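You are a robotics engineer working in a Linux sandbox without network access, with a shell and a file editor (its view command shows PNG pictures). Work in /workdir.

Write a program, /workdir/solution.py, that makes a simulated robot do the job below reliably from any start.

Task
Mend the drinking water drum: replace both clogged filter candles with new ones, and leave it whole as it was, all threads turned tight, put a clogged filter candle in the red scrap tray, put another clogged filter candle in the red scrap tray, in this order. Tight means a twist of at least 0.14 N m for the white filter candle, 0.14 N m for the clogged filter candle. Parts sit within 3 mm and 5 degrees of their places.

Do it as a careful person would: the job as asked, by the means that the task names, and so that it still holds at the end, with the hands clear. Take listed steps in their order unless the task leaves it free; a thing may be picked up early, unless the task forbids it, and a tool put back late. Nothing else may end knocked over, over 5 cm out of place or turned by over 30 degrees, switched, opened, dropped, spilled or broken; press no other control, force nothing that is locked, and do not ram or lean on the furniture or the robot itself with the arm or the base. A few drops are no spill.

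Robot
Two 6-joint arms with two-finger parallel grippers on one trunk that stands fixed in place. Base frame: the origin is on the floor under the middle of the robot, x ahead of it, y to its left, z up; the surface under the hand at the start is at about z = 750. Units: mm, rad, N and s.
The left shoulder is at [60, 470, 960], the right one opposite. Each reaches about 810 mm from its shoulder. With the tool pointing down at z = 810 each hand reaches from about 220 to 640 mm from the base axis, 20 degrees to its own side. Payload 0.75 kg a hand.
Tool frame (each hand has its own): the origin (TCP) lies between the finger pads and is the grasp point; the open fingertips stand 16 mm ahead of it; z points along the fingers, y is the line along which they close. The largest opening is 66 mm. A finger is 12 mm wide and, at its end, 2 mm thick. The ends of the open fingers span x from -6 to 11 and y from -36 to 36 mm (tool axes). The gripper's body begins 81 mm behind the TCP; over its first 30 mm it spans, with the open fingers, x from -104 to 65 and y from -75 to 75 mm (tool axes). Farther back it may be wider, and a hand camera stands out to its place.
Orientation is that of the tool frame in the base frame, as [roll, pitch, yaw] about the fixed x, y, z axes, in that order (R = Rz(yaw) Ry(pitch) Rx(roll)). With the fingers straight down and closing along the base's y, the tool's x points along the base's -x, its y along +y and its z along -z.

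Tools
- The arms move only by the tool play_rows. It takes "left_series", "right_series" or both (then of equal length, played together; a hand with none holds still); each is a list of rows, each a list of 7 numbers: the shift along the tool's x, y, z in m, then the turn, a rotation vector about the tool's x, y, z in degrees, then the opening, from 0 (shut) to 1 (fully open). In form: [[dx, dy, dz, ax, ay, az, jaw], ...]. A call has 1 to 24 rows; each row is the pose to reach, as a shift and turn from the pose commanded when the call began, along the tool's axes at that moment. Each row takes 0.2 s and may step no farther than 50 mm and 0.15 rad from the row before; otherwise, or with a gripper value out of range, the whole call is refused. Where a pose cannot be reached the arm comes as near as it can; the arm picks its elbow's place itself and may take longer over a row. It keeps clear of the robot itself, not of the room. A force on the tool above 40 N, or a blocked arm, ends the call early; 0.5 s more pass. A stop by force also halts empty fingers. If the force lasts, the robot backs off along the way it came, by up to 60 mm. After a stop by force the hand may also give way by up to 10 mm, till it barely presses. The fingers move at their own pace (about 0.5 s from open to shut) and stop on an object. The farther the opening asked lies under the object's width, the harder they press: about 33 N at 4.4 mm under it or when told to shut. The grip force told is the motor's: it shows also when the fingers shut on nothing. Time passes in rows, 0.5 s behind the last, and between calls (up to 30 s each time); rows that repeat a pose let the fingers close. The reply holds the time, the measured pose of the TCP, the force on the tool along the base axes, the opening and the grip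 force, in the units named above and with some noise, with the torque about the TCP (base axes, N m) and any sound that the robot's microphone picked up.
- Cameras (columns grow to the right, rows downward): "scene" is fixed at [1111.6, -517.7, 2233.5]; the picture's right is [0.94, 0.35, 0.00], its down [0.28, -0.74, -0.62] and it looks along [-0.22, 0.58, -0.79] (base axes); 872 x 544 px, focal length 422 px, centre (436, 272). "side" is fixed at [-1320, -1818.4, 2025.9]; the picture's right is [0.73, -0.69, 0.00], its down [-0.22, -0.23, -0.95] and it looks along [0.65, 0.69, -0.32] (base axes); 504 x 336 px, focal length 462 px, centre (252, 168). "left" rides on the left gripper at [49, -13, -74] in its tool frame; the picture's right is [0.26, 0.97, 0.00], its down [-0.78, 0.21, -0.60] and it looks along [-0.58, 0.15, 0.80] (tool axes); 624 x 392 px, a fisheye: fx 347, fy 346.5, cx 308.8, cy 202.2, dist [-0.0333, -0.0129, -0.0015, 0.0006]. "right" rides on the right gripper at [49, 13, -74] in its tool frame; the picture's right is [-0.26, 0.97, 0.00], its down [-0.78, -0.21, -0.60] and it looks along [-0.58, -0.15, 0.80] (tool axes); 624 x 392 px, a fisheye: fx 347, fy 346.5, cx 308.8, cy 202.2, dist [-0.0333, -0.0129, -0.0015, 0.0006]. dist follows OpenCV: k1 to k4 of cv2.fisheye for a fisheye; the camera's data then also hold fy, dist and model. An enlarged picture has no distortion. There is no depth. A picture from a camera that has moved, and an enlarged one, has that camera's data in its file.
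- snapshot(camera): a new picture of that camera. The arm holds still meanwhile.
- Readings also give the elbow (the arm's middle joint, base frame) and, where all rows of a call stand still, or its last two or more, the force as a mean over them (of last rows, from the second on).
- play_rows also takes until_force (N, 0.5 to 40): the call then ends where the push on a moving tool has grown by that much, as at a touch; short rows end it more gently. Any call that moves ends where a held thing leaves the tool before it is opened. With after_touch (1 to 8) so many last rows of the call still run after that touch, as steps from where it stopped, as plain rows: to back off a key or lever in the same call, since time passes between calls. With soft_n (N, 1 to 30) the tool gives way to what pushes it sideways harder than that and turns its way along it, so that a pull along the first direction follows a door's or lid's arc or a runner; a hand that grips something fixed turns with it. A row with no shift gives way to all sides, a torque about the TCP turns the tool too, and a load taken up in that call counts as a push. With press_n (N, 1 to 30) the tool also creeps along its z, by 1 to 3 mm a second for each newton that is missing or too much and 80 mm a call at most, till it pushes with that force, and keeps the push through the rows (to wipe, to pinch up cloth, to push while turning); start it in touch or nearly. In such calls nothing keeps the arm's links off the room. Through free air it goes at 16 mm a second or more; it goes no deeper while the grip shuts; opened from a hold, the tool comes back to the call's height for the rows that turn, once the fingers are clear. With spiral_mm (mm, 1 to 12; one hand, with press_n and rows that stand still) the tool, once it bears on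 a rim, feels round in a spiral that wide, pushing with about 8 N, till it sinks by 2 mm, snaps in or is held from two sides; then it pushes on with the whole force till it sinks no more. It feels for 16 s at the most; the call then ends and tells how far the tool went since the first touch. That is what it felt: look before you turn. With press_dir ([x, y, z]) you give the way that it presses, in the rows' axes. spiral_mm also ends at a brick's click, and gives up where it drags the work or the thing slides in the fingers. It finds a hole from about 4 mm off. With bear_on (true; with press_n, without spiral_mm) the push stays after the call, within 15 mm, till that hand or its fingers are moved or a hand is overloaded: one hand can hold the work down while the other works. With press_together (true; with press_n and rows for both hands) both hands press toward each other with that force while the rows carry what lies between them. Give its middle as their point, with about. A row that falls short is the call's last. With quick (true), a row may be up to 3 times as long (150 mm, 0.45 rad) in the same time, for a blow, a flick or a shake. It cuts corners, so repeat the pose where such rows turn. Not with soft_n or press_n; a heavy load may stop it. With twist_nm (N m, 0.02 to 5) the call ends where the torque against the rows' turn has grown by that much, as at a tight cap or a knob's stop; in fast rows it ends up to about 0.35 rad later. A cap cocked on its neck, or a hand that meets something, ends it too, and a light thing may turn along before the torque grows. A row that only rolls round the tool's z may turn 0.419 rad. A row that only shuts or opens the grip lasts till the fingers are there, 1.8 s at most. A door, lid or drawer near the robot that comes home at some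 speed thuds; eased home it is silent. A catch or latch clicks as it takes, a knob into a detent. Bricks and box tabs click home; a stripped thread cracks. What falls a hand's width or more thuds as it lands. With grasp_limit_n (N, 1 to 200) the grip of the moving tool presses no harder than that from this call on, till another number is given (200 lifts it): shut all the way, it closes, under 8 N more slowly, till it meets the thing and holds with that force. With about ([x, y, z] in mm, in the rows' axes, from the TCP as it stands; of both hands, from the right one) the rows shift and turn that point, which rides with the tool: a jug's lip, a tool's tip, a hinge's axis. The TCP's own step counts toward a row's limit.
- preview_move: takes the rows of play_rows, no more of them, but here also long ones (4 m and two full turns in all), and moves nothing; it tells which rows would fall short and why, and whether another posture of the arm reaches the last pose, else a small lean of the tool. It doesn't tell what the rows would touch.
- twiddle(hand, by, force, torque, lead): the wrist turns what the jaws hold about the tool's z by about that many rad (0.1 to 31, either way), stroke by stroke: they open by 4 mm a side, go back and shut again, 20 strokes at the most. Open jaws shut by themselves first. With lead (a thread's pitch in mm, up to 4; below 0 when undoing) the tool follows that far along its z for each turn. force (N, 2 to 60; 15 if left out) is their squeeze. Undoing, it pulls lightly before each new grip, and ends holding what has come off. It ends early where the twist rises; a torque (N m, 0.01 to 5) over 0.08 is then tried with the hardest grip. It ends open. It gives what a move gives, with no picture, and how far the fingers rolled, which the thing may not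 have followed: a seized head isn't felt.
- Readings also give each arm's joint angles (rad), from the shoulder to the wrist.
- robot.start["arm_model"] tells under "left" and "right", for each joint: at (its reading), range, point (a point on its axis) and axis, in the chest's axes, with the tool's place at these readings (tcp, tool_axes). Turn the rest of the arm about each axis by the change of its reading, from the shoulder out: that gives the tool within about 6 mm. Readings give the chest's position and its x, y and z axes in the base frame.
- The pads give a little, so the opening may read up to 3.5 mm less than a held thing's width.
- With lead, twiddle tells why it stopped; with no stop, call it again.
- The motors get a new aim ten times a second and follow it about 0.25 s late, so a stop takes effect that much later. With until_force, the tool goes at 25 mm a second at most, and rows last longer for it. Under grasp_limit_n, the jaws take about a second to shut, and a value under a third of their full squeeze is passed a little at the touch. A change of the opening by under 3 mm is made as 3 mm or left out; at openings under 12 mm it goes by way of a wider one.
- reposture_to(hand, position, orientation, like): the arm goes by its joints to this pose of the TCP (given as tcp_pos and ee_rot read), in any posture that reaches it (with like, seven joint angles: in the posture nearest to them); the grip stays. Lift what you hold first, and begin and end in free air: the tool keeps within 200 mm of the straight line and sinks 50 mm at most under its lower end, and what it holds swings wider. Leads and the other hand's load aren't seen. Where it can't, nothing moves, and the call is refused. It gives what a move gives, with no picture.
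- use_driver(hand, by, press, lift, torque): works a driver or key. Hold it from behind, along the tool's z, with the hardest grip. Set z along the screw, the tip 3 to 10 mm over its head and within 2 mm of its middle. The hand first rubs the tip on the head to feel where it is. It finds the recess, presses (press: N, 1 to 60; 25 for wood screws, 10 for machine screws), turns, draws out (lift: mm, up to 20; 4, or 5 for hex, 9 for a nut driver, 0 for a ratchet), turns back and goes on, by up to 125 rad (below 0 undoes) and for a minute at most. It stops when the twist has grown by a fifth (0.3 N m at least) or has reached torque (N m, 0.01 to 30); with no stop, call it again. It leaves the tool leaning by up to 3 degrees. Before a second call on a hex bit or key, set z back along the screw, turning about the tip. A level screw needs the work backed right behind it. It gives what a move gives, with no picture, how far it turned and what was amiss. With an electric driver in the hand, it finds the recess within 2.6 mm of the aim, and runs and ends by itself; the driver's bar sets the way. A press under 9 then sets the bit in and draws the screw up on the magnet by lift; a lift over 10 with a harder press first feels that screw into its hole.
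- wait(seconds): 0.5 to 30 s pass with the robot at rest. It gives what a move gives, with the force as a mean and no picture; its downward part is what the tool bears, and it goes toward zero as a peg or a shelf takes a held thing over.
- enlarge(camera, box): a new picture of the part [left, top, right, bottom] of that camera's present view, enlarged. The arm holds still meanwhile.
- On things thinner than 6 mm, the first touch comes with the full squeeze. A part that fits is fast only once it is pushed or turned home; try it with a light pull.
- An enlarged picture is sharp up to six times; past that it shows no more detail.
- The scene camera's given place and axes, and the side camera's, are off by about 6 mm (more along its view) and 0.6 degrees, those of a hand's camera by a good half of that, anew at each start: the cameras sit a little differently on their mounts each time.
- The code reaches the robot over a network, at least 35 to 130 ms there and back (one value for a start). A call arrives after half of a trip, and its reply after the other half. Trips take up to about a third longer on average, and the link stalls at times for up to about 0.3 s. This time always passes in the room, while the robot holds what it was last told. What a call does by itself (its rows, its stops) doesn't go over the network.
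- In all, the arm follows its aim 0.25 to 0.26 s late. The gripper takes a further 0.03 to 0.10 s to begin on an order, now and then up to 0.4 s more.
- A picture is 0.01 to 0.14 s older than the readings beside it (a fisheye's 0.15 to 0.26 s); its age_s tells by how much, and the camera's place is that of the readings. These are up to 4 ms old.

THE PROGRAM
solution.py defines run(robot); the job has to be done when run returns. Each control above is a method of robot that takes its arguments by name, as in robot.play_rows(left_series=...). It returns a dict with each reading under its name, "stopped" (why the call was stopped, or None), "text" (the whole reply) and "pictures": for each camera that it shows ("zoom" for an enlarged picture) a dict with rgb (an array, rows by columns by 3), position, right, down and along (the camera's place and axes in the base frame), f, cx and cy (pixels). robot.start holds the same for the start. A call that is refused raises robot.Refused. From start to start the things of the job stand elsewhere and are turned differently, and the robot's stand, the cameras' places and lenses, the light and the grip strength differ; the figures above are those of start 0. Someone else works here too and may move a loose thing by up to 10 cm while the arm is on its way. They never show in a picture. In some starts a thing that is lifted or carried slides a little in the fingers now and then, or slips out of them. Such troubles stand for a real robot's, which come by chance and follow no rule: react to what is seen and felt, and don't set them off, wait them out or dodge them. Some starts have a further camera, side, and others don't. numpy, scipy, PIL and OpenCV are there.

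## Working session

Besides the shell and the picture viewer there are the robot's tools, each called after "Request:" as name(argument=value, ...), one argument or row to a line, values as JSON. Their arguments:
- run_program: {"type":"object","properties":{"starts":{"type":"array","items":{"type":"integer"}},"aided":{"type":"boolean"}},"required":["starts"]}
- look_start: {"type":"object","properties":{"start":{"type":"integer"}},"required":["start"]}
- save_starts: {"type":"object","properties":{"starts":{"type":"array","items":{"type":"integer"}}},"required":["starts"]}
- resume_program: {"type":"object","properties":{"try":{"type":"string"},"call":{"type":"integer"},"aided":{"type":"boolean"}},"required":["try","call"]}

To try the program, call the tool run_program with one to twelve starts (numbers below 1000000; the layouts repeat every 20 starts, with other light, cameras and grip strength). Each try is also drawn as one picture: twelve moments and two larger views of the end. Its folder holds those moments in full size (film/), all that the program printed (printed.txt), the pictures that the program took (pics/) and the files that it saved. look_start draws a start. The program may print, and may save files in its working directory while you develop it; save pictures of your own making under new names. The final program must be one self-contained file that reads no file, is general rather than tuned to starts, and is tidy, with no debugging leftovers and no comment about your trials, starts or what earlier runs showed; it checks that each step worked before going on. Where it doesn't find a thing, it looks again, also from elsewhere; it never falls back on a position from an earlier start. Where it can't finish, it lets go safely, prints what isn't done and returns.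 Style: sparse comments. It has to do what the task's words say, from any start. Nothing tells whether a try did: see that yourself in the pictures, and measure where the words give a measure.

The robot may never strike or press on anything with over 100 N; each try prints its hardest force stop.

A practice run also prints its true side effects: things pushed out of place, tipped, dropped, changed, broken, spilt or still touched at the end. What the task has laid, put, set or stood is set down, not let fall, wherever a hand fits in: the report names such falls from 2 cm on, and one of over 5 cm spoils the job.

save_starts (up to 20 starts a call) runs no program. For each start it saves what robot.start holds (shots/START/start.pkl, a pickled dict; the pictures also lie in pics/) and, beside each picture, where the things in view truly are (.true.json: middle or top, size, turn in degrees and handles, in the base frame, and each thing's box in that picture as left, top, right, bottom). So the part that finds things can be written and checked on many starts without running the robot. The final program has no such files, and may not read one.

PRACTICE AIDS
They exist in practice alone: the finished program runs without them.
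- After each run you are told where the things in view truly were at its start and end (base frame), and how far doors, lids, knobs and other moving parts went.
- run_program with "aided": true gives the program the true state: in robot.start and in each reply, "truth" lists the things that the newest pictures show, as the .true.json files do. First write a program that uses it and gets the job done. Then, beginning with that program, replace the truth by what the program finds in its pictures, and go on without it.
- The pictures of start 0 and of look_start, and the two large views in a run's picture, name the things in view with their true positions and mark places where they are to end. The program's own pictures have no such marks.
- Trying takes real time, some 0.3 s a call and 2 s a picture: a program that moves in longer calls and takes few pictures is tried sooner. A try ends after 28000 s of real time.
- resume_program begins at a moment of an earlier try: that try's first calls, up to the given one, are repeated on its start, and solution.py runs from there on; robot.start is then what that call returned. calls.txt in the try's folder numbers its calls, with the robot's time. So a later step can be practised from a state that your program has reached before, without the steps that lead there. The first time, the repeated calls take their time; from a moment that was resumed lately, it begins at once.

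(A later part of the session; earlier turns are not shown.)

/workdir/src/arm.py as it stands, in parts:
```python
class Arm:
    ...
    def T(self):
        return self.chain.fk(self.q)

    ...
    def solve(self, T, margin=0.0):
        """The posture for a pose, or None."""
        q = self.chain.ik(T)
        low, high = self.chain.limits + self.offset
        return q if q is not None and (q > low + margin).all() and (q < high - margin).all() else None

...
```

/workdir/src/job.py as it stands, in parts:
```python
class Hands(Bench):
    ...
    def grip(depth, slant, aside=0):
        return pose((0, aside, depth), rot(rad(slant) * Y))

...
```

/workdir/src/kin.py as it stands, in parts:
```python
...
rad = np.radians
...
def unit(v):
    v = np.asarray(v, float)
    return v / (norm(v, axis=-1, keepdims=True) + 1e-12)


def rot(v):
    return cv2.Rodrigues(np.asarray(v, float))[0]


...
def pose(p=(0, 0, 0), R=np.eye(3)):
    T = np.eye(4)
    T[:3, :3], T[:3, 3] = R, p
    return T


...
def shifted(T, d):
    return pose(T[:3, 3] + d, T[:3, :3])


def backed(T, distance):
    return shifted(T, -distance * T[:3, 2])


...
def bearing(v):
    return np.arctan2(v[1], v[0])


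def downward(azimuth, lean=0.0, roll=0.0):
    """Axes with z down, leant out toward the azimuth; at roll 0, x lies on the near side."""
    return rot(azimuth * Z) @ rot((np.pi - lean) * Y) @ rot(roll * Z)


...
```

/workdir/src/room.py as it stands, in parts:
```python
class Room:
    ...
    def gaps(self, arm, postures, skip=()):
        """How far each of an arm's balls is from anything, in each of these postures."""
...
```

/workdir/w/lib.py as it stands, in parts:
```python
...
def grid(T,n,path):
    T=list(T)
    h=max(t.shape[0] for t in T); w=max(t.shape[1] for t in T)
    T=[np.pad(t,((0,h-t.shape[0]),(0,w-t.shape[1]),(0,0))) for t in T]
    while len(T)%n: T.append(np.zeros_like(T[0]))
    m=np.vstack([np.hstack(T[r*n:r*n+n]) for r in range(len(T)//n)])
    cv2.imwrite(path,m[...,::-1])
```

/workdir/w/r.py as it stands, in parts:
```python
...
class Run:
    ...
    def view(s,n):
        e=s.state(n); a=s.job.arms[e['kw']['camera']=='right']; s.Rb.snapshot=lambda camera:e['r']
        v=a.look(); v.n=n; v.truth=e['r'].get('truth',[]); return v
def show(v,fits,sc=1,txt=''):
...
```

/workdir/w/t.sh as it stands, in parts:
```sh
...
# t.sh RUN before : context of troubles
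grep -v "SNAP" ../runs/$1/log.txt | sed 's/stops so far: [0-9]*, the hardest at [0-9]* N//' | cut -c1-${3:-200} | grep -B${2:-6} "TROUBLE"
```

```bash
cd /workdir/w && for s in 1 0; do echo "=========== $s"; awk '/DROP/{f=1} f' ../runs/017_start$s/log.txt | sed 's/stops so far: [0-9]*, the hardest at [0-9]* N//; s/drum\[[^ ]* //; s/whit\[[^ ]* //g; s/filt\[[^ ]*//; s/red\[[^ ]*//' | cut -c1-190 | head -75; done
```

```text
=========== 1
   DROP [0.6 1.  0. ]
     plan [0.78 0.49 0.93 0.   1.61 1.89] [430.  99. 890.] [ 0. -0. -1.]
#148 t337.3 _drop.move l 9 [428.3, 103.4, 941.9] q [0.78 0.62 1.04 0.02 1.49 1.88] F [2.6, -4.0, 4.5] tw 0.0 w 45.6
#149 t338.3 _drop.move l 2 [429.3, 104.0, 940.0] q [0.77 0.64 1.02 0.03 1.51 1.87] F [-14.7, 13.6, -4.9] tw -0.02 w 45.6
#150 t339.3 _drop.move l 2 [429.9, 103.9, 944.1] q [0.77 0.63 1.02 0.03 1.5  1.89] F [9.5, -10.4, -5.2] tw 0.08 w 45.6
#151 SNAP l _drop.see clog[430,200,849]y-90t0 clog[431,102,901]y99t0 DRUM[430,150,838]y-90t0 
     track drum 0.80/232 [432.3 150.7 839.4] tilt 0.1 yaw 88.5 err [2.3 0.7 1.4] moved [2.  1.3 1.4] 
     track clogged0 0.69/121 [433.2 102.3 902.5] tilt 0.1 err [2.2 0.3 1.5] moved [1.6 1.8 1. ] 
#152 t341.3 _drop.grip l 2 [430.1, 104.1, 947.2] q [0.77 0.62 1.02 0.03 1.5  1.9 ] F [4.9, -3.8, -4.4] tw 0.02 w 57.6
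!! TROUBLE the clogged candle slipped out of the left hand ['lay_aside', '_drop', 'check_loads']
== lay_aside ['clogged0'] try 1 t341.3
     plan [0.74 0.09 1.68 0.25 1.08 1.06] [ 353.  140. 1010.] [ 0.07 -0.36 -0.93]
#153 t346.3 look_at.go l 14 [353.1, 141.4, 1023.4] q [0.73 0.07 1.66 0.28 1.11 1.04] F [12.5, -12.3, 3.5] tw -0.01 w 57.6
#154 SNAP l seek.look_at clog[430,200,849]y-90t0 clog[430,100,856]y98t0 DRUM[430,150,838]y-90t0
     find clogged0 None
     plan [ 0.84  0.32  1.3  -0.    1.52  0.21] [ 360.  133. 1013.] [ 0. -0. -1.]
#155 t351.7 look_at.go l 15 [357.8, 135.4, 1014.7] q [0.83 0.32 1.29 0.02 1.55 0.2 ] F [-11.9, 14.8, -7.7] tw -0.02 w 57.6
#156 SNAP l seek.look_at clog[430,200,849]y-90t0 clog[430,100,856]y98t0 DRUM[430,150,838]y-90t0
     find clogged0 None
     plan [ 0.71 -0.28  1.87 -0.37  1.49 -0.88] [ 325.  336. 1075.] [ 0.29  0.23 -0.93]
#157 t357.3 look_at.go l 14 [322.1, 338.7, 1079.2] q [ 0.7  -0.29  1.85 -0.35  1.51 -0.9 ] F [8.8, -9.4, 6.3] tw -0.05 w 57.6
#158 SNAP l seek.look_at clog[430,200,849]y-90t0 clog[430,100,856]y98t0 DRUM[430,150,838]y-90t0
     find clogged0 0.68/57 [430.8  96.8 855.3] tilt 0.6 err [ 0.8 -3.2 -0.7]
     track clogged0 0.67/57 [430.9  96.7 855.2] tilt 0.6 err [ 0.9 -3.3 -0.8] moved [ 0.1 -0.1 -0.1] 
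     gauge [3.9 4.8]
     plan [ 0.78  0.62  0.93  0.    1.59 -2.95] [431. 101. 896.] [ 0. -0. -1.]
#159 t365.7 close_on.grip l 2 [321.4, 339.5, 1079.0] q [ 0.7  -0.29  1.85 -0.35  1.51 -0.9 ] F [-2.3, 1.2, -2.1] tw -0.02 w 65.6
#160 t371.3 close_on.go l 24 [425.2, 117.1, 990.8] q [ 0.77  0.56  0.98 -0.    1.61 -2.81] F [-17.0, 17.1, -7.8] tw -0.08 w 65.6
#161 t372.9 close_on.go l 5 [428.1, 102.6, 977.5] q [ 0.78  0.63  0.92  0.02  1.62 -2.96] F [-17.2, 17.9, -5.9] tw -0.05 w 65.6
#162 SNAP l close_on.see clog[430,200,849]y-90t0 clog[430,100,856]y98t0 DRUM[430,150,838]y-90t0 
     track drum 0.83/356 [430.  153.2 837.7] tilt 0.4 yaw 90.0 err [ 0.   3.2 -0.3] moved [-2.   2.1 -0.3] 
#163 t374.8 close_on.move l 4 [428.0, 104.6, 941.4] q [ 0.77  0.63  1.03  0.03  1.5  -2.91] F [3.8, -4.1, 6.2] tw 0.04 w 65.6
#164 SNAP l close_on.see clog[430,200,849]y-90t0 clog[430,100,856]y98t0 DRUM[430,150,838]y-90t0 
     track drum 0.91/325 [431.8 149.3 838.4] tilt 0.2 yaw 88.4 err [ 1.8 -0.7  0.4] moved [ 1.7 -3.7  0.4] 
#165 t377.0 close_on.move l 6 [430.0, 102.8, 898.2] q [ 0.77  0.67  1.11  0.02  1.39 -2.96] F [2.6, -3.2, 5.6] tw -0.04 w 65.6
#166 t378.2 close_on.grip l 2 [429.6, 102.3, 897.7] q [ 0.78  0.67  1.11  0.02  1.39 -2.96] F [-7.0, 8.6, 2.8] tw 0.05 w 46.1
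#167 t379.2 turn.press l 2 [429.7, 102.3, 897.5] q [ 0.78  0.67  1.11  0.02  1.39 -2.96] F [12.9, -12.5, 20.2] tw 0.01 w 46.1
#168 t382.5 turn.roll l 13 [428.4, 102.1, 896.6] q [0.78 0.67 1.11 0.02 1.39 1.99] F [3.9, -4.8, 13.6] tw 0.64 w 45.7
     turn True undone 30.09
#169 t383.9 take_out.move l 4 [427.8, 101.9, 903.6] q [0.78 0.67 1.09 0.02 1.42 2.03] F [-6.5, 5.9, -8.6] tw 0.04 w 45.6
#170 t385.1 take_out.move l 3 [427.5, 102.3, 907.9] q [0.78 0.67 1.08 0.02 1.44 1.96] F [-2.4, 2.1, -10.4] tw -0.0 w 45.6
#171 t386.1 take_out.move l 2 [428.3, 102.0, 910.6] q [0.78 0.66 1.08 0.02 1.43 1.99] F [19.4, -19.3, -1.2] tw 0.06 w 45.6
#172 SNAP l fetch.take_out clog[525,112,849]y-173t0 clog[429,100,869]y14t1 DRUM[475,106,838]y-173t0 
     track drum 0.10/174 [425.9 152.  841.4] tilt 0.3 yaw 88.2 err [-49.1  46.    3.4] moved [-6.   2.5  3.4] UNSURE
#173 t388.3 take_out.move l 4 [427.8, 100.6, 896.9] q [0.78 0.67 1.1  0.02 1.4  1.99] F [1.0, -3.3, 7.7] tw -0.04 w 45.6
!! TROUBLE the clogged candle is not free of its thread ['lay_aside', 'fetch', 'take_out']
#174 t389.3 release.press l 2 [427.8, 100.6, 896.9] q [0.78 0.67 1.1  0.02 1.4  1.99] F [-2.0, 1.6, -3.6] tw 0.05 w 45.6
#175 t390.5 release.grip l 2 [428.3, 100.8, 897.1] q [0.78 0.67 1.1  0.02 1.4  1.99] F [-1.7, 1.5, -1.8] tw -0.02 w 57.6
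#176 t393.0 release.move l 9 [429.2, 100.9, 972.4] q [0.78 0.63 0.92 0.02 1.6  1.99] F [-2.2, 1.9, -9.4] tw -0.0 w 57.6
== lay_aside ['clogged0'] try 2 t393.0
     plan [ 0.78  0.62  0.92  0.    1.59 -2.95] [431.  99. 896.] [ 0. -0. -1.]
#177 t394.5 close_on.grip l 2 [429.2, 100.9, 974.0] q [0.78 0.63 0.92 0.02 1.6  1.99] F [11.0, -11.6, -0.3] tw -0.03 w 65.6
#178 t400.4 close_on.go l 24 [431.4, 101.5, 981.5] q [0.77 0.63 0.9  0.02 1.62 0.09] F [5.5, -4.8, -2.2] tw 0.01 w 65.6
#179 t405.8 close_on.go l 24 [429.9, 102.4, 982.3] q [ 0.77  0.62  0.9   0.03  1.62 -2.43] F [-4.3, 3.1, -7.6] tw -0.03 w 65.6
#180 t408.8 close_on.go l 12 [429.7, 102.5, 984.0] q [ 0.77  0.62  0.9   0.03  1.63 -2.96] F [3.4, -5.2, -2.8] tw -0.04 w 65.6
#181 SNAP l close_on.see clog[528,111,849]y-173t0 clog[429,99,856]y14t0 DRUM[478,105,838]y-173t0 
     track drum 0.28/362 [435.6 148.2 835.7] tilt 0.5 yaw 82.8 err [-42.4  43.2  -2.3] moved [ 2.8 -0.7 -2.3] UNSURE
!! TROUBLE the drum was not seen at its place ['lay_aside', 'fetch', 'take_out', 'wrapped', 'turn', 'grip_socket', 'close_on', 'see']
== lay_aside ['clogged0'] try 3 t408.8
     plan [ 0.71 -0.28  2.03  0.    0.89 -0.26] [ 338.  231. 1037.] [ 0.37 -0.31 -0.88]
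#182 t418.1 look_at.go l 24 [379.5, 182.2, 1041.0] q [ 0.72  0.03  1.64  0.03  1.15 -1.17] F [10.8, -10.6, 3.3] tw 0.05 w 65.6
#183 t421.3 look_at.go l 13 [336.1, 233.9, 1040.7] q [ 0.69 -0.29  2.02  0.03  0.92 -0.25] F [9.5, -7.8, 3.6] tw -0.0 w 65.6
#184 SNAP l seek.look_at clog[528,111,849]y-173t0 clog[429,99,856]y14t0 DRUM[478,105,838]y-173t0
     find drum None
     plan [ 0.98  0.2   1.33 -0.23  1.52  0.91] [ 343.  133. 1064.] [ 0.25  0.05 -0.97]
#185 t436.1 look_at.go l 15 [340.4, 136.7, 1063.5] q [ 0.97  0.2   1.31 -0.21  1.55  0.92] F [-9.9, 14.7, -8.6] tw 0.02 w 65.6
#186 SNAP l seek.look_at clog[528,111,849]y-173t0 clog[429,99,856]y14t0 DRUM[478,105,838]y-173t0
     find drum 0.65/323 [477.7 102.7 836.5] tilt 0.6 yaw 5.7 err [-0.3 -2.3 -1.5]
     track drum 0.66/324 [477.8 102.7 836.5] tilt 0.5 yaw 5.7 err [-0.2 -2.3 -1.5] moved [ 0.  -0.  -1.5] 
     plan [ 0.66  0.68  0.89 -0.    1.36  0.  ] [528. 108. 890.] [ 0.16 -0.13 -0.98]
#187 t448.9 close_on.go l 13 [513.7, 121.6, 961.8] q [ 0.64  0.68  0.88  0.03  1.4  -0.02] F [-20.7, 14.2, -4.0] tw -0.03 w 65.6
#188 SNAP l close_on.see clog[528,111,849]y-173t0 clog[429,99,856]y14t0 DRUM[478,105,838]y-173t0  jar[900,-50,861]y102t0
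     track drum 0.77/305 [479.1 104.2 838.1] tilt 0.3 yaw 6.6 err [ 1.1 -0.8  0.1] moved [1.1 1.4 0.1] 
#189 t450.5 close_on.move l 3 [522.5, 118.9, 935.9] q [0.64 0.72 0.9  0.02 1.33 0.02] F [4.4, -2.9, 6.0] tw 0.05 w 65.6
#190 SNAP l close_on.see clog[528,111,849]y-173t0 clog[429,99,856]y14t0 DRUM[478,105,838]y-173t0  jar[900,-50,861]y102t0 plas[900,-50,808]y102t0
=========== 0
   DROP [0.7 0.8 0. ]
     plan [0.62 0.31 1.21 0.   1.63 1.96] [424. 212. 890.] [-0.  0. -1.]
#146 t339.5 _drop.move l 8 [423.6, 210.9, 939.5] q [ 0.62  0.35  1.49 -0.01  1.3   1.92] F [1.9, -0.9, 4.5] tw -0.03 w 46.1
#147 t340.5 _drop.move l 2 [423.8, 211.5, 939.7] q [ 0.62  0.35  1.5  -0.02  1.3   1.92] F [15.0, -10.0, -2.1] tw -0.06 w 46.1
#148 t341.6 _drop.move l 2 [423.0, 209.3, 946.2] q [ 0.63  0.34  1.49 -0.01  1.31  1.92] F [0.7, 0.0, -9.4] tw 0.05 w 46.1
#149 t342.6 _drop.move l 2 [422.5, 209.6, 942.9] q [ 0.62  0.34  1.5  -0.    1.3   1.95] F [0.8, 0.0, 3.7] tw -0.02 w 46.1
#150 SNAP l _drop.see clog[425,309,849]y-91t0 clog[421,208,900]y100t0 DRUM[424,259,838]y-91t0 
     track drum 0.88/237 [425.  262.1 838.7] tilt 0.0 yaw 88.1 err [1.  3.1 0.7] moved [0.8 0.3 0.7] 
     track clogged0 0.76/129 [422.3 210.6 901.7] tilt 0.3 err [1.3 2.6 1.7] moved [-2.1 -2.5  0.8] 
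#151 t344.8 _drop.grip l 2 [422.4, 209.7, 942.6] q [ 0.62  0.35  1.5  -0.    1.3   1.95] F [-5.2, 3.0, -1.3] tw 0.02 w 57.2
!! TROUBLE the clogged candle slipped out of the left hand ['lay_aside', '_drop', 'check_loads']
== lay_aside ['clogged0'] try 1 t344.8
     plan [ 0.66  0.4   1.16 -0.11  1.81 -0.74] [ 412.  226. 1025.] [-0.1   0.22 -0.97]
#152 t352.1 look_at.go l 24 [417.1, 219.1, 1004.4] q [ 0.66  0.38  1.24 -0.1   1.68 -0.1 ] F [-8.5, 7.0, -4.0] tw -0.03 w 57.2
#153 t355.0 look_at.go l 11 [412.6, 223.2, 1027.3] q [ 0.67  0.4   1.15 -0.13  1.81 -0.78] F [-13.2, 9.2, -5.8] tw -0.05 w 57.2
#154 SNAP l seek.look_at clog[425,310,849]y-91t0 clog[423,210,856]y100t0 DRUM[424,260,838]y-91t0 
     find clogged0 0.70/70 [424.  212.3 856.1] tilt 0.2 err [1.  2.3 0.1]
     track clogged0 0.70/70 [424.  212.3 856.1] tilt 0.2 err [1.  2.3 0.1] moved [-0. -0.  0.] 
     gauge [0.5 6.4]
     plan [ 0.62  0.32  1.42 -0.    1.4  -2.92] [423. 212. 896.] [ 0. -0. -1.]
#155 t368.4 close_on.grip l 2 [413.1, 222.8, 1027.1] q [ 0.67  0.4   1.14 -0.13  1.81 -0.78] F [-6.0, 4.5, -2.3] tw 0.02 w 65.9
#156 t374.1 close_on.go l 24 [423.2, 209.7, 979.7] q [ 0.62  0.32  1.41 -0.01  1.41 -2.93] F [12.2, -9.1, 2.1] tw 0.01 w 65.9
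#157 t375.3 close_on.go l 3 [423.3, 210.0, 978.7] q [ 0.62  0.31  1.42 -0.01  1.4  -2.96] F [11.4, -8.4, 1.1] tw -0.06 w 65.9
#158 SNAP l close_on.see clog[425,310,849]y-91t0 clog[423,210,856]y100t0 DRUM[424,260,838]y-91t0 
     track drum 0.84/368 [424.9 262.7 839. ] tilt 0.2 yaw 89.7 err [0.9 2.7 1. ] moved [-0.4  0.4  1. ] 
#159 t377.2 close_on.move l 4 [423.4, 212.1, 943.2] q [ 0.63  0.34  1.51 -0.02  1.29 -2.92] F [1.5, -0.4, 5.7] tw 0.02 w 65.9
#160 SNAP l close_on.see clog[425,310,849]y-91t0 clog[423,210,856]y100t0 DRUM[424,260,838]y-91t0 
     track drum 0.89/342 [424.2 260.4 839. ] tilt 0.2 yaw 88.6 err [0.2 0.4 1. ] moved [-0.4 -1.8  1. ] 
#161 t378.7 close_on.move l 2 [420.1, 209.5, 938.5] q [ 0.63  0.35  1.51 -0.    1.29 -2.96] F [-6.7, 6.3, -1.0] tw 0.04 w 65.9
#162 t379.8 close_on.move l 2 [420.6, 207.0, 942.4] q [ 0.63  0.34  1.5  -0.    1.29 -2.93] F [10.2, -6.2, -2.8] tw -0.03 w 65.9
#163 SNAP l close_on.see clog[425,310,849]y-91t0 clog[423,210,856]y100t0 DRUM[424,260,838]y-91t0 
     track drum 0.88/339 [426.2 262.3 839.9] tilt 0.4 yaw 88.5 err [2.2 2.3 1.9] moved [1.5 1.4 1.9] 
#164 t382.0 close_on.move l 6 [425.0, 212.1, 900.2] q [ 0.62  0.39  1.58 -0.02  1.17 -2.93] F [1.7, -1.9, 4.9] tw -0.0 w 65.9
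#165 t383.1 close_on.move l 2 [424.4, 212.6, 897.0] q [ 0.62  0.39  1.59 -0.02  1.16 -2.95] F [1.6, -2.4, 5.3] tw -0.06 w 65.9
#166 t384.1 close_on.move l 2 [421.8, 210.3, 897.0] q [ 0.63  0.39  1.58 -0.01  1.17 -2.96] F [-11.2, 7.7, -2.0] tw 0.01 w 65.9
#167 t385.1 close_on.move l 2 [422.2, 208.5, 898.1] q [ 0.63  0.39  1.58 -0.01  1.17 -2.93] F [1.0, -0.8, -7.0] tw 0.09 w 65.9
#168 t386.9 close_on.grip l 2 [422.4, 208.3, 898.9] q [ 0.63  0.39  1.58 -0.01  1.17 -2.93] F [11.6, -7.7, -0.2] tw 0.0 w 45.7
#169 t387.9 turn.press l 2 [422.3, 208.3, 898.7] q [ 0.63  0.39  1.58 -0.01  1.17 -2.93] F [-1.4, 3.8, 9.1] tw -0.02 w 45.7
#170 t391.2 turn.roll l 13 [423.0, 209.5, 898.8] q [ 0.63  0.39  1.58 -0.01  1.17  2.06] F [-5.8, 5.4, 11.2] tw 0.08 w 45.7
     turn True undone 30.12
#171 t392.6 take_out.move l 4 [420.6, 207.8, 909.1] q [ 0.63  0.38  1.56 -0.01  1.2   2.07] F [0.7, 0.9, -10.5] tw 0.01 w 45.7
#172 t393.9 take_out.move l 3 [423.2, 209.4, 914.3] q [ 0.63  0.37  1.55 -0.01  1.21  2.04] F [1.2, -0.9, -11.0] tw -0.06 w 45.7
#173 SNAP l fetch.take_out clog[425,309,849]y-91t0 clog[423,209,871]y25t0 DRUM[424,259,838]y-91t0 
     track drum 0.90/170 [424.1 261.6 839.4] tilt 0.1 yaw 89.3 err [0.1 2.6 1.4] moved [-1.6 -0.6  1.4] 
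     plan [0.62 0.31 1.21 0.   1.63 2.06] [423. 210. 890.] [-0. -0. -1.]
#174 t397.1 take_out.move l 10 [421.6, 206.8, 1042.3] q [ 0.63  0.3   1.22 -0.01  1.62  2.02] F [-12.8, 9.6, -9.5] tw -0.07 w 45.7
#175 SNAP l fetch.passable clog[421,206,999]y24t0 DRUM[424,259,838]y-91t0 
     track clogged0 0.84/129 [ 422.1  209.  1000.9] tilt 0.2 err [1.1 3.  1.9] moved [-1.6 -2.7 -0.4] 
   DROP [-12.   -1.1   0. ]
     plan [ 0.61  0.3   1.21 -0.    1.63  2.05] [425. 213. 890.] [ 0.  0. -1.]
#176 t399.9 _drop.move l 8 [414.1, 211.0, 942.5] q [ 0.64  0.32  1.54 -0.02  1.28  2.05] F [2.5, -0.4, 3.7] tw -0.03 w 45.7
#177 t400.9 _drop.move l 2 [412.5, 209.5, 942.1] q [ 0.64  0.32  1.54 -0.02  1.28  2.02] F [7.3, -4.1, -6.4] tw -0.05 w 45.7
#178 SNAP l _drop.see clog[425,309,849]y-91t0 clog[412,210,899]y23t0 DRUM[424,259,838]y-91t0 
     track drum 0.83/235 [422.7 259.7 838.7] tilt 0.5 yaw 89.5 err [-1.3  0.7  0.7] moved [-1.  -1.4  0.7] 
     track clogged0 0.72/128 [412.2 210.6 900.7] tilt 0.1 err [0.2 0.6 1.7] moved [0.  0.  0.1] 
#179 t403.1 _drop.grip l 2 [412.3, 209.5, 945.4] q [ 0.64  0.31  1.54 -0.02  1.28  2.02] F [10.3, -7.3, -1.4] tw -0.01 w 57.6
!! TROUBLE the clogged candle slipped out of the left hand ['lay_aside', '_drop', 'check_loads']
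== lay_aside ['clogged0'] try 2 t403.1
     plan [ 0.64  0.39  1.17  0.    1.83 -0.25] [ 397.  219. 1025.] [-0.19  0.14 -0.97]
#180 t410.6 look_at.go l 24 [396.1, 213.6, 1020.5] q [ 0.65  0.38  1.19 -0.01  1.79 -0.16] F [-10.6, 8.0, -5.6] tw -0.02 w 57.6
#181 t412.3 look_at.go l 5 [394.3, 214.9, 1027.4] q [ 0.65  0.39  1.17 -0.01  1.83 -0.29] F [-13.9, 10.5, -6.4] tw 0.0 w 57.6
#182 SNAP l seek.look_at clog[425,309,849]y-91t0 clog[459,273,806]y-47t92 DRUM[424,259,838]y-91t0 
     find clogged0 0.65/71 [470.2 282.8 778.2] tilt 84.1 err [ 11.2   9.8 -27.8]
     track clogged0 0.67/71 [470.7 282.9 776.8] tilt 83.7 err [ 11.7   9.9 -29.2] moved [ 0.5  0.1 -1.4] 
     gauge [ 30.1 -16.5]
#183 t429.6 park.go l 17 [332.3, 384.9, 1284.7] q [ 0.3  -0.48  1.4  -0.    1.5  -0.02] F [6.6, -4.5, 11.2] tw 0.01 w 57.6
!! TROUBLE neither hand can take the clogged candle ['lay_aside', 'lay_aside', 'fetch', 'fetch']
== lay_aside ['clogged0'] try 3 t429.6
!! TROUBLE neither hand can take the clogged candle ['lay_aside', 'lay_aside', 'fetch', 'fetch']
== lay_aside ['clogged0'] try 4 t429.6
!! TROUBLE neither hand can take the clogged candle ['lay_aside', 'lay_aside', 'fetch', 'fetch']
== clear [] try 0 t429.6
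END t 429.6 real 843 cpu 128
```

```bash
cd /workdir/w && for s in 0 1 2 6 7 10 11 12 5 19; do echo "=========== $s"; awk '/DROP/{f=1} f' ../runs/017_start$s/log.txt | grep "DROP\|turn.roll\|SNAP.*take_out\|TROUBLE\|find clog" | sed 's/stops so far: [0-9]*, the hardest at [0-9]* N//; s/drum\[[^ ]* //; s/whit\[[^ ]* //g; s/filt\[[^ ]*//; s/red\[[^ ]*//' | cut -c1-170 | head -16; done; echo; for r in ../runs/01[567]_*; do echo $r $(grep -B3 "take_out.move l 4" $r/log.txt | grep "turn.roll" | grep -o "tw [-0-9.]*"); done
```

```text
=========== 0
   DROP [0.7 0.8 0. ]
!! TROUBLE the clogged candle slipped out of the left hand ['lay_aside', '_drop', 'check_loads']
     find clogged0 0.70/70 [424.  212.3 856.1] tilt 0.2 err [1.  2.3 0.1]
#170 t391.2 turn.roll l 13 [423.0, 209.5, 898.8] q [ 0.63  0.39  1.58 -0.01  1.17  2.06] F [-5.8, 5.4, 11.2] tw 0.08 w 45.7
#173 SNAP l fetch.take_out clog[425,309,849]y-91t0 clog[423,209,871]y25t0 DRUM[424,259,838]y-91t0 
   DROP [-12.   -1.1   0. ]
!! TROUBLE the clogged candle slipped out of the left hand ['lay_aside', '_drop', 'check_loads']
     find clogged0 0.65/71 [470.2 282.8 778.2] tilt 84.1 err [ 11.2   9.8 -27.8]
!! TROUBLE neither hand can take the clogged candle ['lay_aside', 'lay_aside', 'fetch', 'fetch']
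!! TROUBLE neither hand can take the clogged candle ['lay_aside', 'lay_aside', 'fetch', 'fetch']
!! TROUBLE neither hand can take the clogged candle ['lay_aside', 'lay_aside', 'fetch', 'fetch']
=========== 1
   DROP [0.6 1.  0. ]
!! TROUBLE the clogged candle slipped out of the left hand ['lay_aside', '_drop', 'check_loads']
     find clogged0 None
     find clogged0 None
     find clogged0 0.68/57 [430.8  96.8 855.3] tilt 0.6 err [ 0.8 -3.2 -0.7]
#168 t382.5 turn.roll l 13 [428.4, 102.1, 896.6] q [0.78 0.67 1.11 0.02 1.39 1.99] F [3.9, -4.8, 13.6] tw 0.64 w 45.7
#172 SNAP l fetch.take_out clog[525,112,849]y-173t0 clog[429,100,869]y14t1 DRUM[475,106,838]y-173t0 
!! TROUBLE the clogged candle is not free of its thread ['lay_aside', 'fetch', 'take_out']
!! TROUBLE the drum was not seen at its place ['lay_aside', 'fetch', 'take_out', 'wrapped', 'turn', 'grip_socket', 'close_on', 'see']
!! TROUBLE the drum was not seen at its place ['lay_aside', 'fetch', 'take_out', 'wrapped', 'turn', 'grip_socket', 'bring_near', 'slide', 'see']
!! TROUBLE the drum was not seen at its place ['lay_aside', 'fetch', 'take_out', 'wrapped', 'turn', 'grip_socket', 'bring_near', 'slide', 'see']
=========== 2
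   DROP [-0.6  0.1  0. ]
!! TROUBLE the clogged candle slipped out of the left hand ['lay_aside', '_drop', 'check_loads']
     find clogged0 None
     find clogged0 0.59/70 [513.4 201.5 855.3] tilt 0.5 err [-5.6 -1.5 -0.7]
#164 t381.7 turn.roll l 13 [515.7, 203.2, 892.9] q [ 0.55  0.68  1.11 -0.06  1.35  2.  ] F [9.5, -6.1, 14.7] tw 0.67 w 46.2
#167 SNAP l fetch.take_out clog[610,220,849]y-172t0 clog[516,204,870]y15t0 DRUM[561,213,838]y-172t0 
!! TROUBLE the clogged candle is not free of its thread ['lay_aside', 'fetch', 'take_out']
!! TROUBLE the drum was not seen at its place ['lay_aside', 'fetch', 'take_out', 'wrapped', 'turn', 'grip_socket', 'close_on', 'see']
#211 t485.0 turn.roll l 13 [509.9, 170.1, 894.5] q [ 0.61  0.72  1.02 -0.05  1.39  2.02] F [4.1, -4.5, 14.0] tw 0.74 w 45.9
#214 SNAP l fetch.take_out clog[607,176,849]y-165t0 clog[511,174,868]y2t0 DRUM[557,175,838]y-179t0  
!! TROUBLE the clogged candle is not free of its thread ['lay_aside', 'fetch', 'take_out']
!! TROUBLE the drum was not seen at its place ['lay_aside', 'fetch', 'take_out', 'wrapped', 'turn', 'grip_socket', 'close_on', 'see']
=========== 6
   DROP [-0.1  0.6  0. ]
!! TROUBLE the clogged candle slipped out of the left hand ['lay_aside', '_drop', 'check_loads']
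     find clogged0 None
     find clogged0 None
     find clogged0 0.64/59 [422.3 167.4 853.6] tilt 0.4 err [ 0.3  5.4 -2.4]
#174 t407.1 turn.roll l 13 [418.4, 164.3, 898.1] q [0.68 0.46 1.46 0.06 1.2  2.01] F [2.8, -2.5, 11.5] tw 0.83 w 45.9
#177 SNAP l fetch.take_out clog[517,171,849]y-177t0 clog[419,161,871]y14t1 DRUM[467,168,838]y-177t0 
!! TROUBLE the clogged candle is not free of its thread ['lay_aside', 'fetch', 'take_out']
!! TROUBLE the drum was not seen at its place ['lay_aside', 'fetch', 'take_out', 'wrapped', 'turn', 'grip_socket', 'close_on', 'see']
!! TROUBLE the drum was not seen at its place ['lay_aside', 'fetch', 'take_out', 'wrapped', 'turn', 'grip_socket', 'bring_near', 'slide', 'see']
#235 t538.7 turn.roll l 13 [351.9, 155.9, 896.7] q [0.81 0.34 1.68 0.04 1.12 2.03] F [2.0, -2.1, 11.5] tw 0.59 w 45.9
#238 SNAP l fetch.take_out clog[423,90,849]y-121t0 clog[352,155,869]y-36t0 DRUM[386,124,838]y137t0 
!! TROUBLE the clogged candle is not free of its thread ['lay_aside', 'fetch', 'take_out']
=========== 7
   DROP [-1.  -3.2  0. ]
!! TROUBLE the clogged candle slipped out of the left hand ['lay_aside', '_drop', 'check_loads']
     find clogged0 0.58/73 [422.6 309.8 856. ] tilt 0.6 err [-1.4  6.8 -0. ]
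#159 t375.9 turn.roll l 13 [422.1, 306.9, 895.4] q [ 0.44  0.24  1.82 -0.03  1.06  2.04] F [3.4, -1.4, 12.5] tw 0.72 w 45.8
#162 SNAP l fetch.take_out clog[518,312,849]y-178t0 clog[420,308,870]y10t0 DRUM[468,310,838]y-178t0 
!! TROUBLE the clogged candle is not free of its thread ['lay_aside', 'fetch', 'take_out']
!! TROUBLE the drum was not seen at its place ['lay_aside', 'fetch', 'take_out', 'wrapped', 'turn', 'grip_socket', 'close_on', 'see']
!! TROUBLE the drum was not seen at its place ['lay_aside', 'fetch', 'take_out', 'wrapped', 'turn', 'grip_socket', 'bring_near', 'slide', 'see']
!! TROUBLE the drum was not seen at its place ['lay_aside', 'fetch', 'take_out', 'wrapped', 'turn', 'grip_socket', 'close_on', 'see']
=========== 10
   DROP [0.2 0.  0. ]
!! TROUBLE the clogged candle slipped out of the left hand ['lay_aside', '_drop', 'check_loads']
     find clogged0 0.65/82 [499.3 125.  855.7] tilt 0.3 err [ 2.3 -4.  -0.3]
#176 t406.5 turn.roll l 13 [497.5, 131.7, 896.3] q [ 0.66  0.81  0.85 -0.    1.5   2.06] F [-10.3, 7.1, 8.0] tw 0.06 w 46.1 
#179 SNAP l fetch.take_out clog[500,229,849]y-91t0 clog[497,130,870]y29t0 DRUM[498,179,838]y-91t0 
   DROP [14.4 13.4  0. ]
!! TROUBLE the clogged candle slipped out of the left hand ['lay_aside', '_drop', 'check_loads']
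     find clogged0 0.66/74 [550.3 199.  779.2] tilt 86.6 err [  9.3   3.  -26.8]
!! TROUBLE neither hand can take the clogged candle ['lay_aside', 'lay_aside', 'fetch', 'fetch']
!! TROUBLE neither hand can take the clogged candle ['lay_aside', 'lay_aside', 'fetch', 'fetch']
!! TROUBLE neither hand can take the clogged candle ['lay_aside', 'lay_aside', 'fetch', 'fetch']
=========== 11
   DROP [ 3.2 -0.5  0. ]
!! TROUBLE the clogged candle slipped out of the left hand ['lay_aside', '_drop', 'check_loads']
     find clogged0 None
     find clogged0 None
     find clogged0 None
     find clogged0 0.63/75 [474.1 152.6 856.6] tilt 0.6 err [-0.9  1.6  0.6]
#179 t416.9 turn.roll l 13 [474.5, 151.9, 899.1] q [ 0.66  0.65  1.13 -0.01  1.36  2.05] F [2.0, 0.3, 13.8] tw 0.07 w 46.0
#183 SNAP l fetch.take_out clog[477,251,849]y-91t0 clog[475,149,872]y19t0 DRUM[475,201,838]y-91t0 
   DROP [-11.6  -2.6   0. ]
!! TROUBLE the clogged candle slipped out of the left hand ['lay_aside', '_drop', 'check_loads']
     find clogged0 0.68/86 [438.5 213.2 806.7] tilt 87.6 err [-1.5  1.2  0.7]
!! TROUBLE neither hand can take the clogged candle ['lay_aside', 'lay_aside', 'fetch', 'fetch']
!! TROUBLE neither hand can take the clogged candle ['lay_aside', 'lay_aside', 'fetch', 'fetch']
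!! TROUBLE neither hand can take the clogged candle ['lay_aside', 'lay_aside', 'fetch', 'fetch']
=========== 12
   DROP [0.2 1.8 0. ]
!! TROUBLE the clogged candle slipped out of the left hand ['lay_aside', '_drop', 'check_loads']
     find clogged0 None
     find clogged0 None
     find clogged0 0.65/61 [532.5 250.9 857. ] tilt 0.4 err [3.5 1.9 1. ]
#166 t380.5 turn.roll l 13 [528.9, 246.4, 897.4] q [ 0.45  0.63  1.18 -0.01  1.32  2.03] F [5.9, -1.4, 11.5] tw -0.01 w 46.4
#170 SNAP l fetch.take_out clog[529,349,849]y-91t0 clog[528,248,871]y18t0 DRUM[528,299,838]y-91t0 
   DROP [-13.4  15.1   0. ]
!! TROUBLE the clogged candle slipped out of the left hand ['lay_aside', '_drop', 'check_loads']
     find clogged0 0.62/78 [484.5 324.8 804. ] tilt 86.8 err [-1.5  4.8 -2. ]
!! TROUBLE the clogged candle was not seen at its place ['lay_aside', 'lay_aside', 'fetch', 'fetch', 'pick_up', 'close_on', 'see']
     find clogged0 0.62/77 [482.6 321.9 805.4] tilt 89.7 err [-3.4  1.9 -0.6]
!! TROUBLE neither hand can take the clogged candle ['lay_aside', 'lay_aside', 'fetch', 'fetch']
!! TROUBLE neither hand can take the clogged candle ['lay_aside', 'lay_aside', 'fetch', 'fetch']
=========== 5
   DROP [-2.2 -1.4  0. ]
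!! TROUBLE the clogged candle slipped out of the left hand ['lay_aside', '_drop', 'check_loads']
     find clogged0 0.55/70 [513.9 367.4 790. ] tilt 83.9 err [ -1.1   5.4 -16. ]
!! TROUBLE neither hand can take the clogged candle ['lay_aside', 'fetch', 'fetch']
!! TROUBLE neither hand can take the clogged candle ['lay_aside', 'fetch', 'fetch']
!! TROUBLE neither hand can take the clogged candle ['lay_aside', 'fetch', 'fetch']
!! TROUBLE neither hand can take the clogged candle ['lay_aside', 'fetch', 'fetch']
=========== 19
   DROP [ 2.6 -1.6  0. ]
!! TROUBLE the clogged candle slipped out of the left hand ['lay_aside', '_drop', 'check_loads']
     find clogged0 0.73/69 [491.1 349.  797.5] tilt 88.3 err [ 9.1 -6.  -8.5]
!! TROUBLE neither hand can take the clogged candle ['lay_aside', 'fetch', 'fetch']
!! TROUBLE neither hand can take the clogged candle ['lay_aside', 'fetch', 'fetch']
!! TROUBLE neither hand can take the clogged candle ['lay_aside', 'fetch', 'fetch']
!! TROUBLE neither hand can take the clogged candle ['lay_aside', 'fetch', 'fetch']

../runs/015_start22 tw 0.05 tw -0.02
../runs/015_start23 tw 0.15 tw 0.15
../runs/015_start25 tw 0.09
../runs/015_start27 tw 0.09 tw 0.15
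../runs/015_start31 tw 0.09 tw 0.14
../runs/015_start33 tw 0.14
../runs/015_start34 tw 0.1 tw 0.08
../runs/015_start35 tw 0.11 tw 0.05
../runs/015_start36 tw 0.19 tw 0.13
../runs/015_start37 tw 0.13 tw 0.12
../runs/015_start38 tw 0.07 tw 0.08
../runs/015_start39 tw 0.1 tw 0.19
../runs/016_start22 tw 0.11 tw 0.01
../runs/016_start25 tw 0.04 tw 0.12
../runs/016_start40 tw 0.18 tw 0.17
../runs/016_start41 tw 0.11 tw 0.16
../runs/016_start43 tw 0.1 tw 0.1
../runs/016_start44 tw 0.1 tw 0.04
../runs/016_start46 tw 0.16 tw 0.2
../runs/016_start47 tw 0.02 tw 0.07
../runs/016_start48 tw 0.17 tw 0.22
../runs/016_start49 tw 0.14 tw 0.16
../runs/016_start50 tw 0.14
../runs/016_start59 tw 0.15 tw 0.14
../runs/017_start0 tw 0.08 tw 0.08
../runs/017_start1 tw 0.08 tw 0.64
../runs/017_start10 tw 0.06
../runs/017_start11 tw 0.15 tw 0.07
../runs/017_start12 tw 0.05 tw -0.01
../runs/017_start19 tw 0.14
../runs/017_start2 tw 0.12 tw 0.67 tw 0.74
../runs/017_start5 tw 0.11
../runs/017_start6 tw 0.2 tw 0.83 tw 0.59
../runs/017_start7 tw 0.06 tw 0.72
```

```bash
cd /workdir && grep -l "not free" runs/*/log.txt; grep -h "THREAD +\|THREAD+" runs/0*/solution.py old/*/*.py 2>/dev/null | sort | uniq -c; for r in runs/016_start4*; do echo $r $(awk '/== take_out/{f=1} /== lay_aside/{f=0} f' $r/log.txt | grep "turn.roll" | grep -o "tw [-0-9.]*" | cut -c4-); done; grep -n "twiddle\|roll\|undo" src/m7.py | head -30
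```

```text
runs/013_start1/log.txt
runs/017_start1/log.txt
runs/017_start2/log.txt
runs/017_start6/log.txt
runs/017_start7/log.txt
      7             if not self.turn(candle, max(candle.THREAD + 4.4 - candle.undone, 2 * np.pi)):
     49         if not self.turn(k, max(candle.THREAD + 3.3 - candle.undone, 5)):
runs/016_start40 0.33 0.1 0.08 0.1 0.1 0.07 0.18 0.21 0.08 0.09 0.04 0.02 0.09 0.17
runs/016_start41 0.28 -0.04 0.06 0.11 0.08 0.08 0.11 0.3 0.07 0.12 0.12 0.0 0.05 0.16
runs/016_start43 0.26 0.13 0.04 0.07 0.08 0.05 0.1 0.25 0.12 0.1 0.06 0.13 0.09 0.1
runs/016_start44 0.2 0.01 0.06 0.03 0.08 0.06 0.1 0.23 0.02 0.03 0.03 0.07 -0.01 0.04
runs/016_start46 0.31 0.16 0.13 0.11 0.12 0.11 0.16 0.35 0.2 0.13 0.04 0.14 0.15 0.2
runs/016_start47 0.26 0.02 0.11 0.02 0.07 0.05 0.02 0.26 0.08 -0.03 0.04 0.07 0.02 0.07
runs/016_start48 0.38 0.2 0.09 0.12 0.06 0.13 0.17 0.33 0.22 0.1 0.12 0.09 0.1 0.22
runs/016_start49 0.33 0.24 0.12 0.13 0.15 0.12 0.14 0.39 0.21 0.14 0.11 0.16 0.15 0.16
29:        for k in range(8): L.roll(L.command[5]+0.03); say('   roll lag',np.degrees(L.raw[5]-L.command[5]),L.twist)
30:        snap(L,'clog','r drum'); L.roll(2.95); L.press(0)
32:            L.grip(1); snap(L,'clog','r drum'); L.roll(-2.95); L.grip(0); L.roll(2.95)
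33:        L.grip(1); L.read(robot.wait(seconds=2)); snap(L,'clog','r drum'); zoom(robot,c,130); L.roll(0); r=snap(L,'clog','r drum'); c=far(r)
49:        L.press(6); L.roll(-2.95); snap(L,'clog','r drum')
51:            L.press(0); L.grip(1); snap(L,'clog','r drum'); L.roll(2.95); L.grip(0); L.press(6); L.roll(-2.95)
53:            L.press(0); L.grip(1); snap(L,'clog','r drum'); L.roll(2.95); L.grip(0); L.press(12)
54:            r=L.roll(-2.95,step=0.06,twist_nm=0.08); snap(L,'clog','r drum')
57:            L.roll(L.command[5]-0.03); say('   roll lag',np.degrees(L.raw[5]-L.command[5]),L.twist)
59:        L.roll(L.raw[5]); L.press(0); L.grip(1); L.held=None; r=snap(L,'clog','r drum'); mv(L,shifted(L.T,70*Z))
```

```bash
cd /workdir && grep -v SNAP runs/013_start1/log.txt | grep -B14 -A25 "not free" | sed 's/stops so far: [0-9]*, the hardest at [0-9]* N//' | cut -c1-170 | head -70; for r in runs/013_*; do echo $r $(grep -B3 "take_out.move l 4" $r/log.txt | grep "turn.roll" | grep -o "Mz [-0-9.]*"); grep "SNAP.*take_out" $r/log.txt | grep -o "DRUM[^ ]*"; done
```

```text
#349 t542.9 close_on.move l 5 [314.7, 257.7, 896.4] q [ 0.68  0.08  2.05  0.02  1.04 -0.21] F [1.9, -0.1, 7.1] Mz 0.01 w 65.8
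#350 t543.9 close_on.move l 2 [313.4, 256.1, 897.7] q [ 0.68  0.07  2.06  0.03  1.04 -0.23] F [11.9, -7.8, -1.7] Mz -0.03 w 65.8
#351 t545.6 shut.grip l 2 [312.9, 256.1, 897.8] q [ 0.69  0.07  2.06  0.03  1.03 -0.23] F [5.1, -2.3, -1.0] Mz -0.05 w 46.1
#352 t547.8 turn.roll l 8 [312.2, 255.9, 897.9] q [0.69 0.07 2.06 0.03 1.03 2.94] F [8.1, -5.5, 0.4] Mz -0.11 w 46.1
#353 t548.8 turn.press l 2 [312.2, 255.8, 897.9] q [0.69 0.07 2.06 0.03 1.03 2.94] F [-3.9, 3.8, 0.2] Mz -0.05 w 46.1
#354 t550.4 turn.grip l 2 [312.3, 255.7, 898.0] q [0.69 0.07 2.06 0.03 1.04 2.94] F [-4.5, 2.9, -1.4] Mz -0.04 w 57.1
#355 t554.1 turn.roll l 15 [312.7, 255.0, 898.4] q [ 0.69  0.07  2.06  0.03  1.03 -2.94] F [0.8, -1.7, -2.8] Mz -0.04 w 57.1
#356 t555.8 shut.grip l 2 [312.7, 255.0, 898.4] q [ 0.69  0.07  2.06  0.04  1.03 -2.95] F [0.9, -1.7, 0.0] Mz 0.04 w 46.1
#357 t558.9 turn.roll l 12 [313.5, 255.4, 899.3] q [0.69 0.07 2.05 0.03 1.04 1.83] F [4.2, -2.1, 5.4] Mz -0.07 w 46.1
     turn True undone 29.52
#358 t560.3 take_out.move l 4 [313.4, 256.6, 907.7] q [0.68 0.06 2.03 0.03 1.08 1.84] F [2.1, -0.5, -21.4] Mz -0.02 w 46.1
#359 t561.5 take_out.move l 3 [312.9, 255.8, 914.5] q [0.69 0.04 2.03 0.03 1.09 1.81] F [2.1, -0.4, -19.6] Mz -0.02 w 46.2
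     track drum 0.04/210 [369.4 232.6 836.3] tilt 0.3 yaw 156.5 err [ 81.4 -60.4 -12.7] moved [ 6.7 -3.2 -1.7] UNSURE
#361 t563.4 take_out.move l 4 [314.2, 254.2, 900.9] q [0.69 0.07 2.04 0.03 1.05 1.81] F [2.2, -1.5, 9.7] Mz 0.03 w 46.1
!! TROUBLE the clogged candle is not free of its thread ['take_out']
#362 t564.4 release.press l 2 [314.2, 254.2, 900.9] q [0.69 0.07 2.04 0.04 1.05 1.81] F [-0.9, -0.7, -3.0] Mz -0.02 w 46.1
#363 t566.0 release.grip l 2 [314.2, 254.2, 901.0] q [0.69 0.07 2.04 0.04 1.05 1.81] F [-3.8, 4.2, -2.3] Mz -0.02 w 57.1
#364 t567.9 release.move l 6 [314.2, 253.9, 978.6] q [ 0.69 -0.05  1.9   0.04  1.28  1.81] F [0.2, 0.1, -8.8] Mz -0.01 w 57.1
== take_out [1] try 3 t567.9
     plan [ 0.69 -0.05  1.9   0.    1.29 -0.2 ] [317. 257. 896.] [ 0. -0. -1.]
#365 t571.1 close_on.grip l 2 [314.5, 253.6, 979.6] q [ 0.69 -0.05  1.9   0.03  1.28  1.81] F [-3.0, 1.4, -1.1] Mz 0.0 w 66.0
#366 t573.5 go.jump l 0 [315.1, 259.4, 984.3] q [ 0.68 -0.05  1.88  0.02  1.33 -0.22] F [-9.1, 7.5, -5.6] Mz 0.02 w 66.0
     track drum 0.19/419 [366.  233.6 834.4] tilt 0.4 yaw 158.8 err [ 75.  -62.4  -3.6] moved [ 4.  -2.  -3.6] UNSURE
!! TROUBLE the drum was not seen at its place ['take_out', 'grip_socket', 'close_on', 'see']
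#368 t575.4 release.press l 2 [315.5, 259.7, 984.8] q [ 0.68 -0.05  1.88  0.02  1.33 -0.22] F [-4.2, 2.3, -3.7] Mz 0.01 w 66.0
#369 t576.4 release.grip l 2 [315.6, 259.5, 984.9] q [ 0.68 -0.05  1.88  0.02  1.33 -0.22] F [-3.9, 2.3, -4.2] Mz 0.04 w 66.0
#370 t578.2 release.move l 6 [315.2, 260.7, 1056.0] q [ 0.67 -0.08  1.68  0.02  1.57 -0.22] F [1.5, -0.3, -8.6] Mz -0.01 w 66.0
== take_out [1] try 4 t578.2
     plan [ 0.65 -0.86  2.25  0.    1.25 -0.27] [ 221.  346. 1080.] [ 0.38 -0.29 -0.88]
#371 t581.9 go.jump l 0 [214.3, 347.6, 1085.6] q [ 0.63 -0.88  2.24  0.04  1.28 -0.28] F [5.4, -4.7, 8.0] Mz -0.01 w 66.0
     find drum 0.79/229 [294.4 298.8 837.2] tilt 0.4 yaw 121.3 err [ 3.4  2.8 -0.8]
     track drum 0.79/228 [294.4 298.8 837.3] tilt 0.3 yaw 121.4 err [ 3.4  2.8 -0.7] moved [-0.  -0.1 -0.7] 
     plan [ 0.55 -0.68  2.47 -0.    1.04 -0.6 ] [268. 342. 896.] [ 0. -0. -1.]
#373 t587.6 go.jump l 0 [238.3, 359.4, 979.6] q [ 0.54 -0.69  2.46  0.02  1.06 -0.61] F [-2.2, -0.5, 7.7] Mz 0.04 w 66.0
     track drum 0.65/391 [293.8 296.7 833.5] tilt 0.4 yaw 120.9 err [ 2.8  0.7 -4.5] moved [-0.2 -2.6 -4.5] 
#375 t589.8 close_on.move l 4 [265.1, 337.2, 933.7] q [ 0.55 -0.26  2.29  0.03  1.14 -0.59] F [-9.1, 5.0, -4.4] Mz -0.02 w 66.0
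     track drum 0.64/440 [294.8 295.2 837.9] tilt 0.2 yaw 120.0 err [ 3.8 -0.8 -0.1] moved [ 0.3 -1.3 -0.1] 
#377 t591.7 close_on.move l 2 [266.6, 339.3, 938.3] q [ 0.55 -0.27  2.28  0.02  1.16 -0.63] F [0.8, -0.2, -9.8] Mz 0.05 w 66.0
     track drum 0.66/437 [294.9 293.8 838.8] tilt 0.6 yaw 121.1 err [ 3.9 -2.2  0.8] moved [ 0.  -0.8  0.8] 
#379 t594.3 close_on.move l 5 [265.6, 335.7, 898.3] q [ 0.55 -0.2   2.37  0.04  0.98 -0.59] F [1.5, 0.8, 6.7] Mz -0.04 w 66.0
runs/013_start0 Mz -0.01 Mz -0.06
DRUM[427,248,838]y-90t0
DRUM[423,254,838]y-91t0
runs/013_start1 Mz 0.02 Mz -0.07 Mz 0.01
DRUM[430,149,838]y-90t0
DRUM[288,293,849]y-61t6
DRUM[293,292,838]y-58t0
runs/013_start10 Mz -0.05 Mz -0.05
DRUM[502,164,838]y-86t0
DRUM[531,140,838]y-87t0
runs/013_start19 Mz 0.01 Mz -0.03
DRUM[529,352,838]y-90t0
DRUM[525,360,838]y-95t0
runs/013_start2 Mz 0.04 Mz 0.02
DRUM[528,251,838]y-91t0
DRUM[527,251,838]y-92t0
runs/013_start8 Mz -0.08 Mz -0.1
DRUM[477,347,838]y-90t0
DRUM[474,347,838]y-93t0
```

```bash
cd /workdir/w && cat > t44.py <<'EOF'
from r import *
for s in (0,5,10,11,12,19):
    R=Run(f'017_start{s}'); j=R.job
    n=max(e['n'] for e in R.LOG if e['r'].get('truth')); v=R.view(n); c=R.T['clogged0']
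    o=[o for o in v.truth if o['name'].startswith('clogged') and o['centre'][2]<820][0]; D=[o for o in v.truth if o['name']=='filter drum'][0]
    est=[e for e in R.EV if e['tag']=='clogged0' and e['T'] is not None][-1]['T']
    ax=unit(est[:3,2]*[1,1,0]); mid=np.array(o['centre'],float)-D['centre']*np.array([1,1,0])+j.drum.p*[1,1,0]
    c.T=backed(pose(mid,downward(bearing(ax),np.pi/2)),63.5); j.lay_out=None
    j.furniture=[]; arm=j.left; res=[]
    for depth,slant,back,spin in itertools.product((25,40,55,70,85),(45,60,75,90,105,120,135),(3,10),range(0,360,8)):
        g=c.T@pose(R=rot(rad(spin)*Z))@backed(j.grip(depth,slant),back)
        if abs(g[2,1])<0.6 and g[2,2]<-0.5:
            qs=[arm.solve(T) for T in (g,backed(g,25),backed(g,50),backed(g,75),shifted(g,30*Z),shifted(g,70*Z),shifted(g,150*Z))]
            if all(q is not None for q in qs): res.append((round(j.gaps(arm,qs,[c]).min(),1),depth,slant,back,round(np.degrees(np.arcsin(g[2,1])))))
    res.sort(reverse=True); print(s,(mid-j.drum.p).round(),ax.round(2),res[:7])
EOF
python t44.py
```

```text
Traceback (most recent call last):
  File "/workdir/w/t44.py", line 4, in <module>
    n=max(e['n'] for e in R.LOG if e['r'].get('truth')); v=R.view(n); c=R.T['clogged0']
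                                                           ~~~~~~^^^
  File "/workdir/w/r.py", line 25, in view
    e=s.state(n); a=s.job.arms[e['kw']['camera']=='right']; s.Rb.snapshot=lambda camera:e['r']
                               ~~~~~~~^^^^^^^^^^
KeyError: 'camera'
```

```bash
cd /workdir/w && python - <<'EOF'
from r import *
ims=[]
for s in (0,5,10,11,12,19):
    R=Run(f'017_start{s}'); n=max(e['n'] for e in R.LOG if e['r'].get('truth')); v=R.view(n)
    ims.append(show(v,[],1,f' s{s}'))
grid(ims,3,'o.png')
EOF
```

```text
Traceback (most recent call last):
  File "<stdin>", line 4, in <module>
  File "/workdir/w/r.py", line 25, in view
    e=s.state(n); a=s.job.arms[e['kw']['camera']=='right']; s.Rb.snapshot=lambda camera:e['r']
                               ~~~~~~~^^^^^^^^^^
KeyError: 'camera'
```

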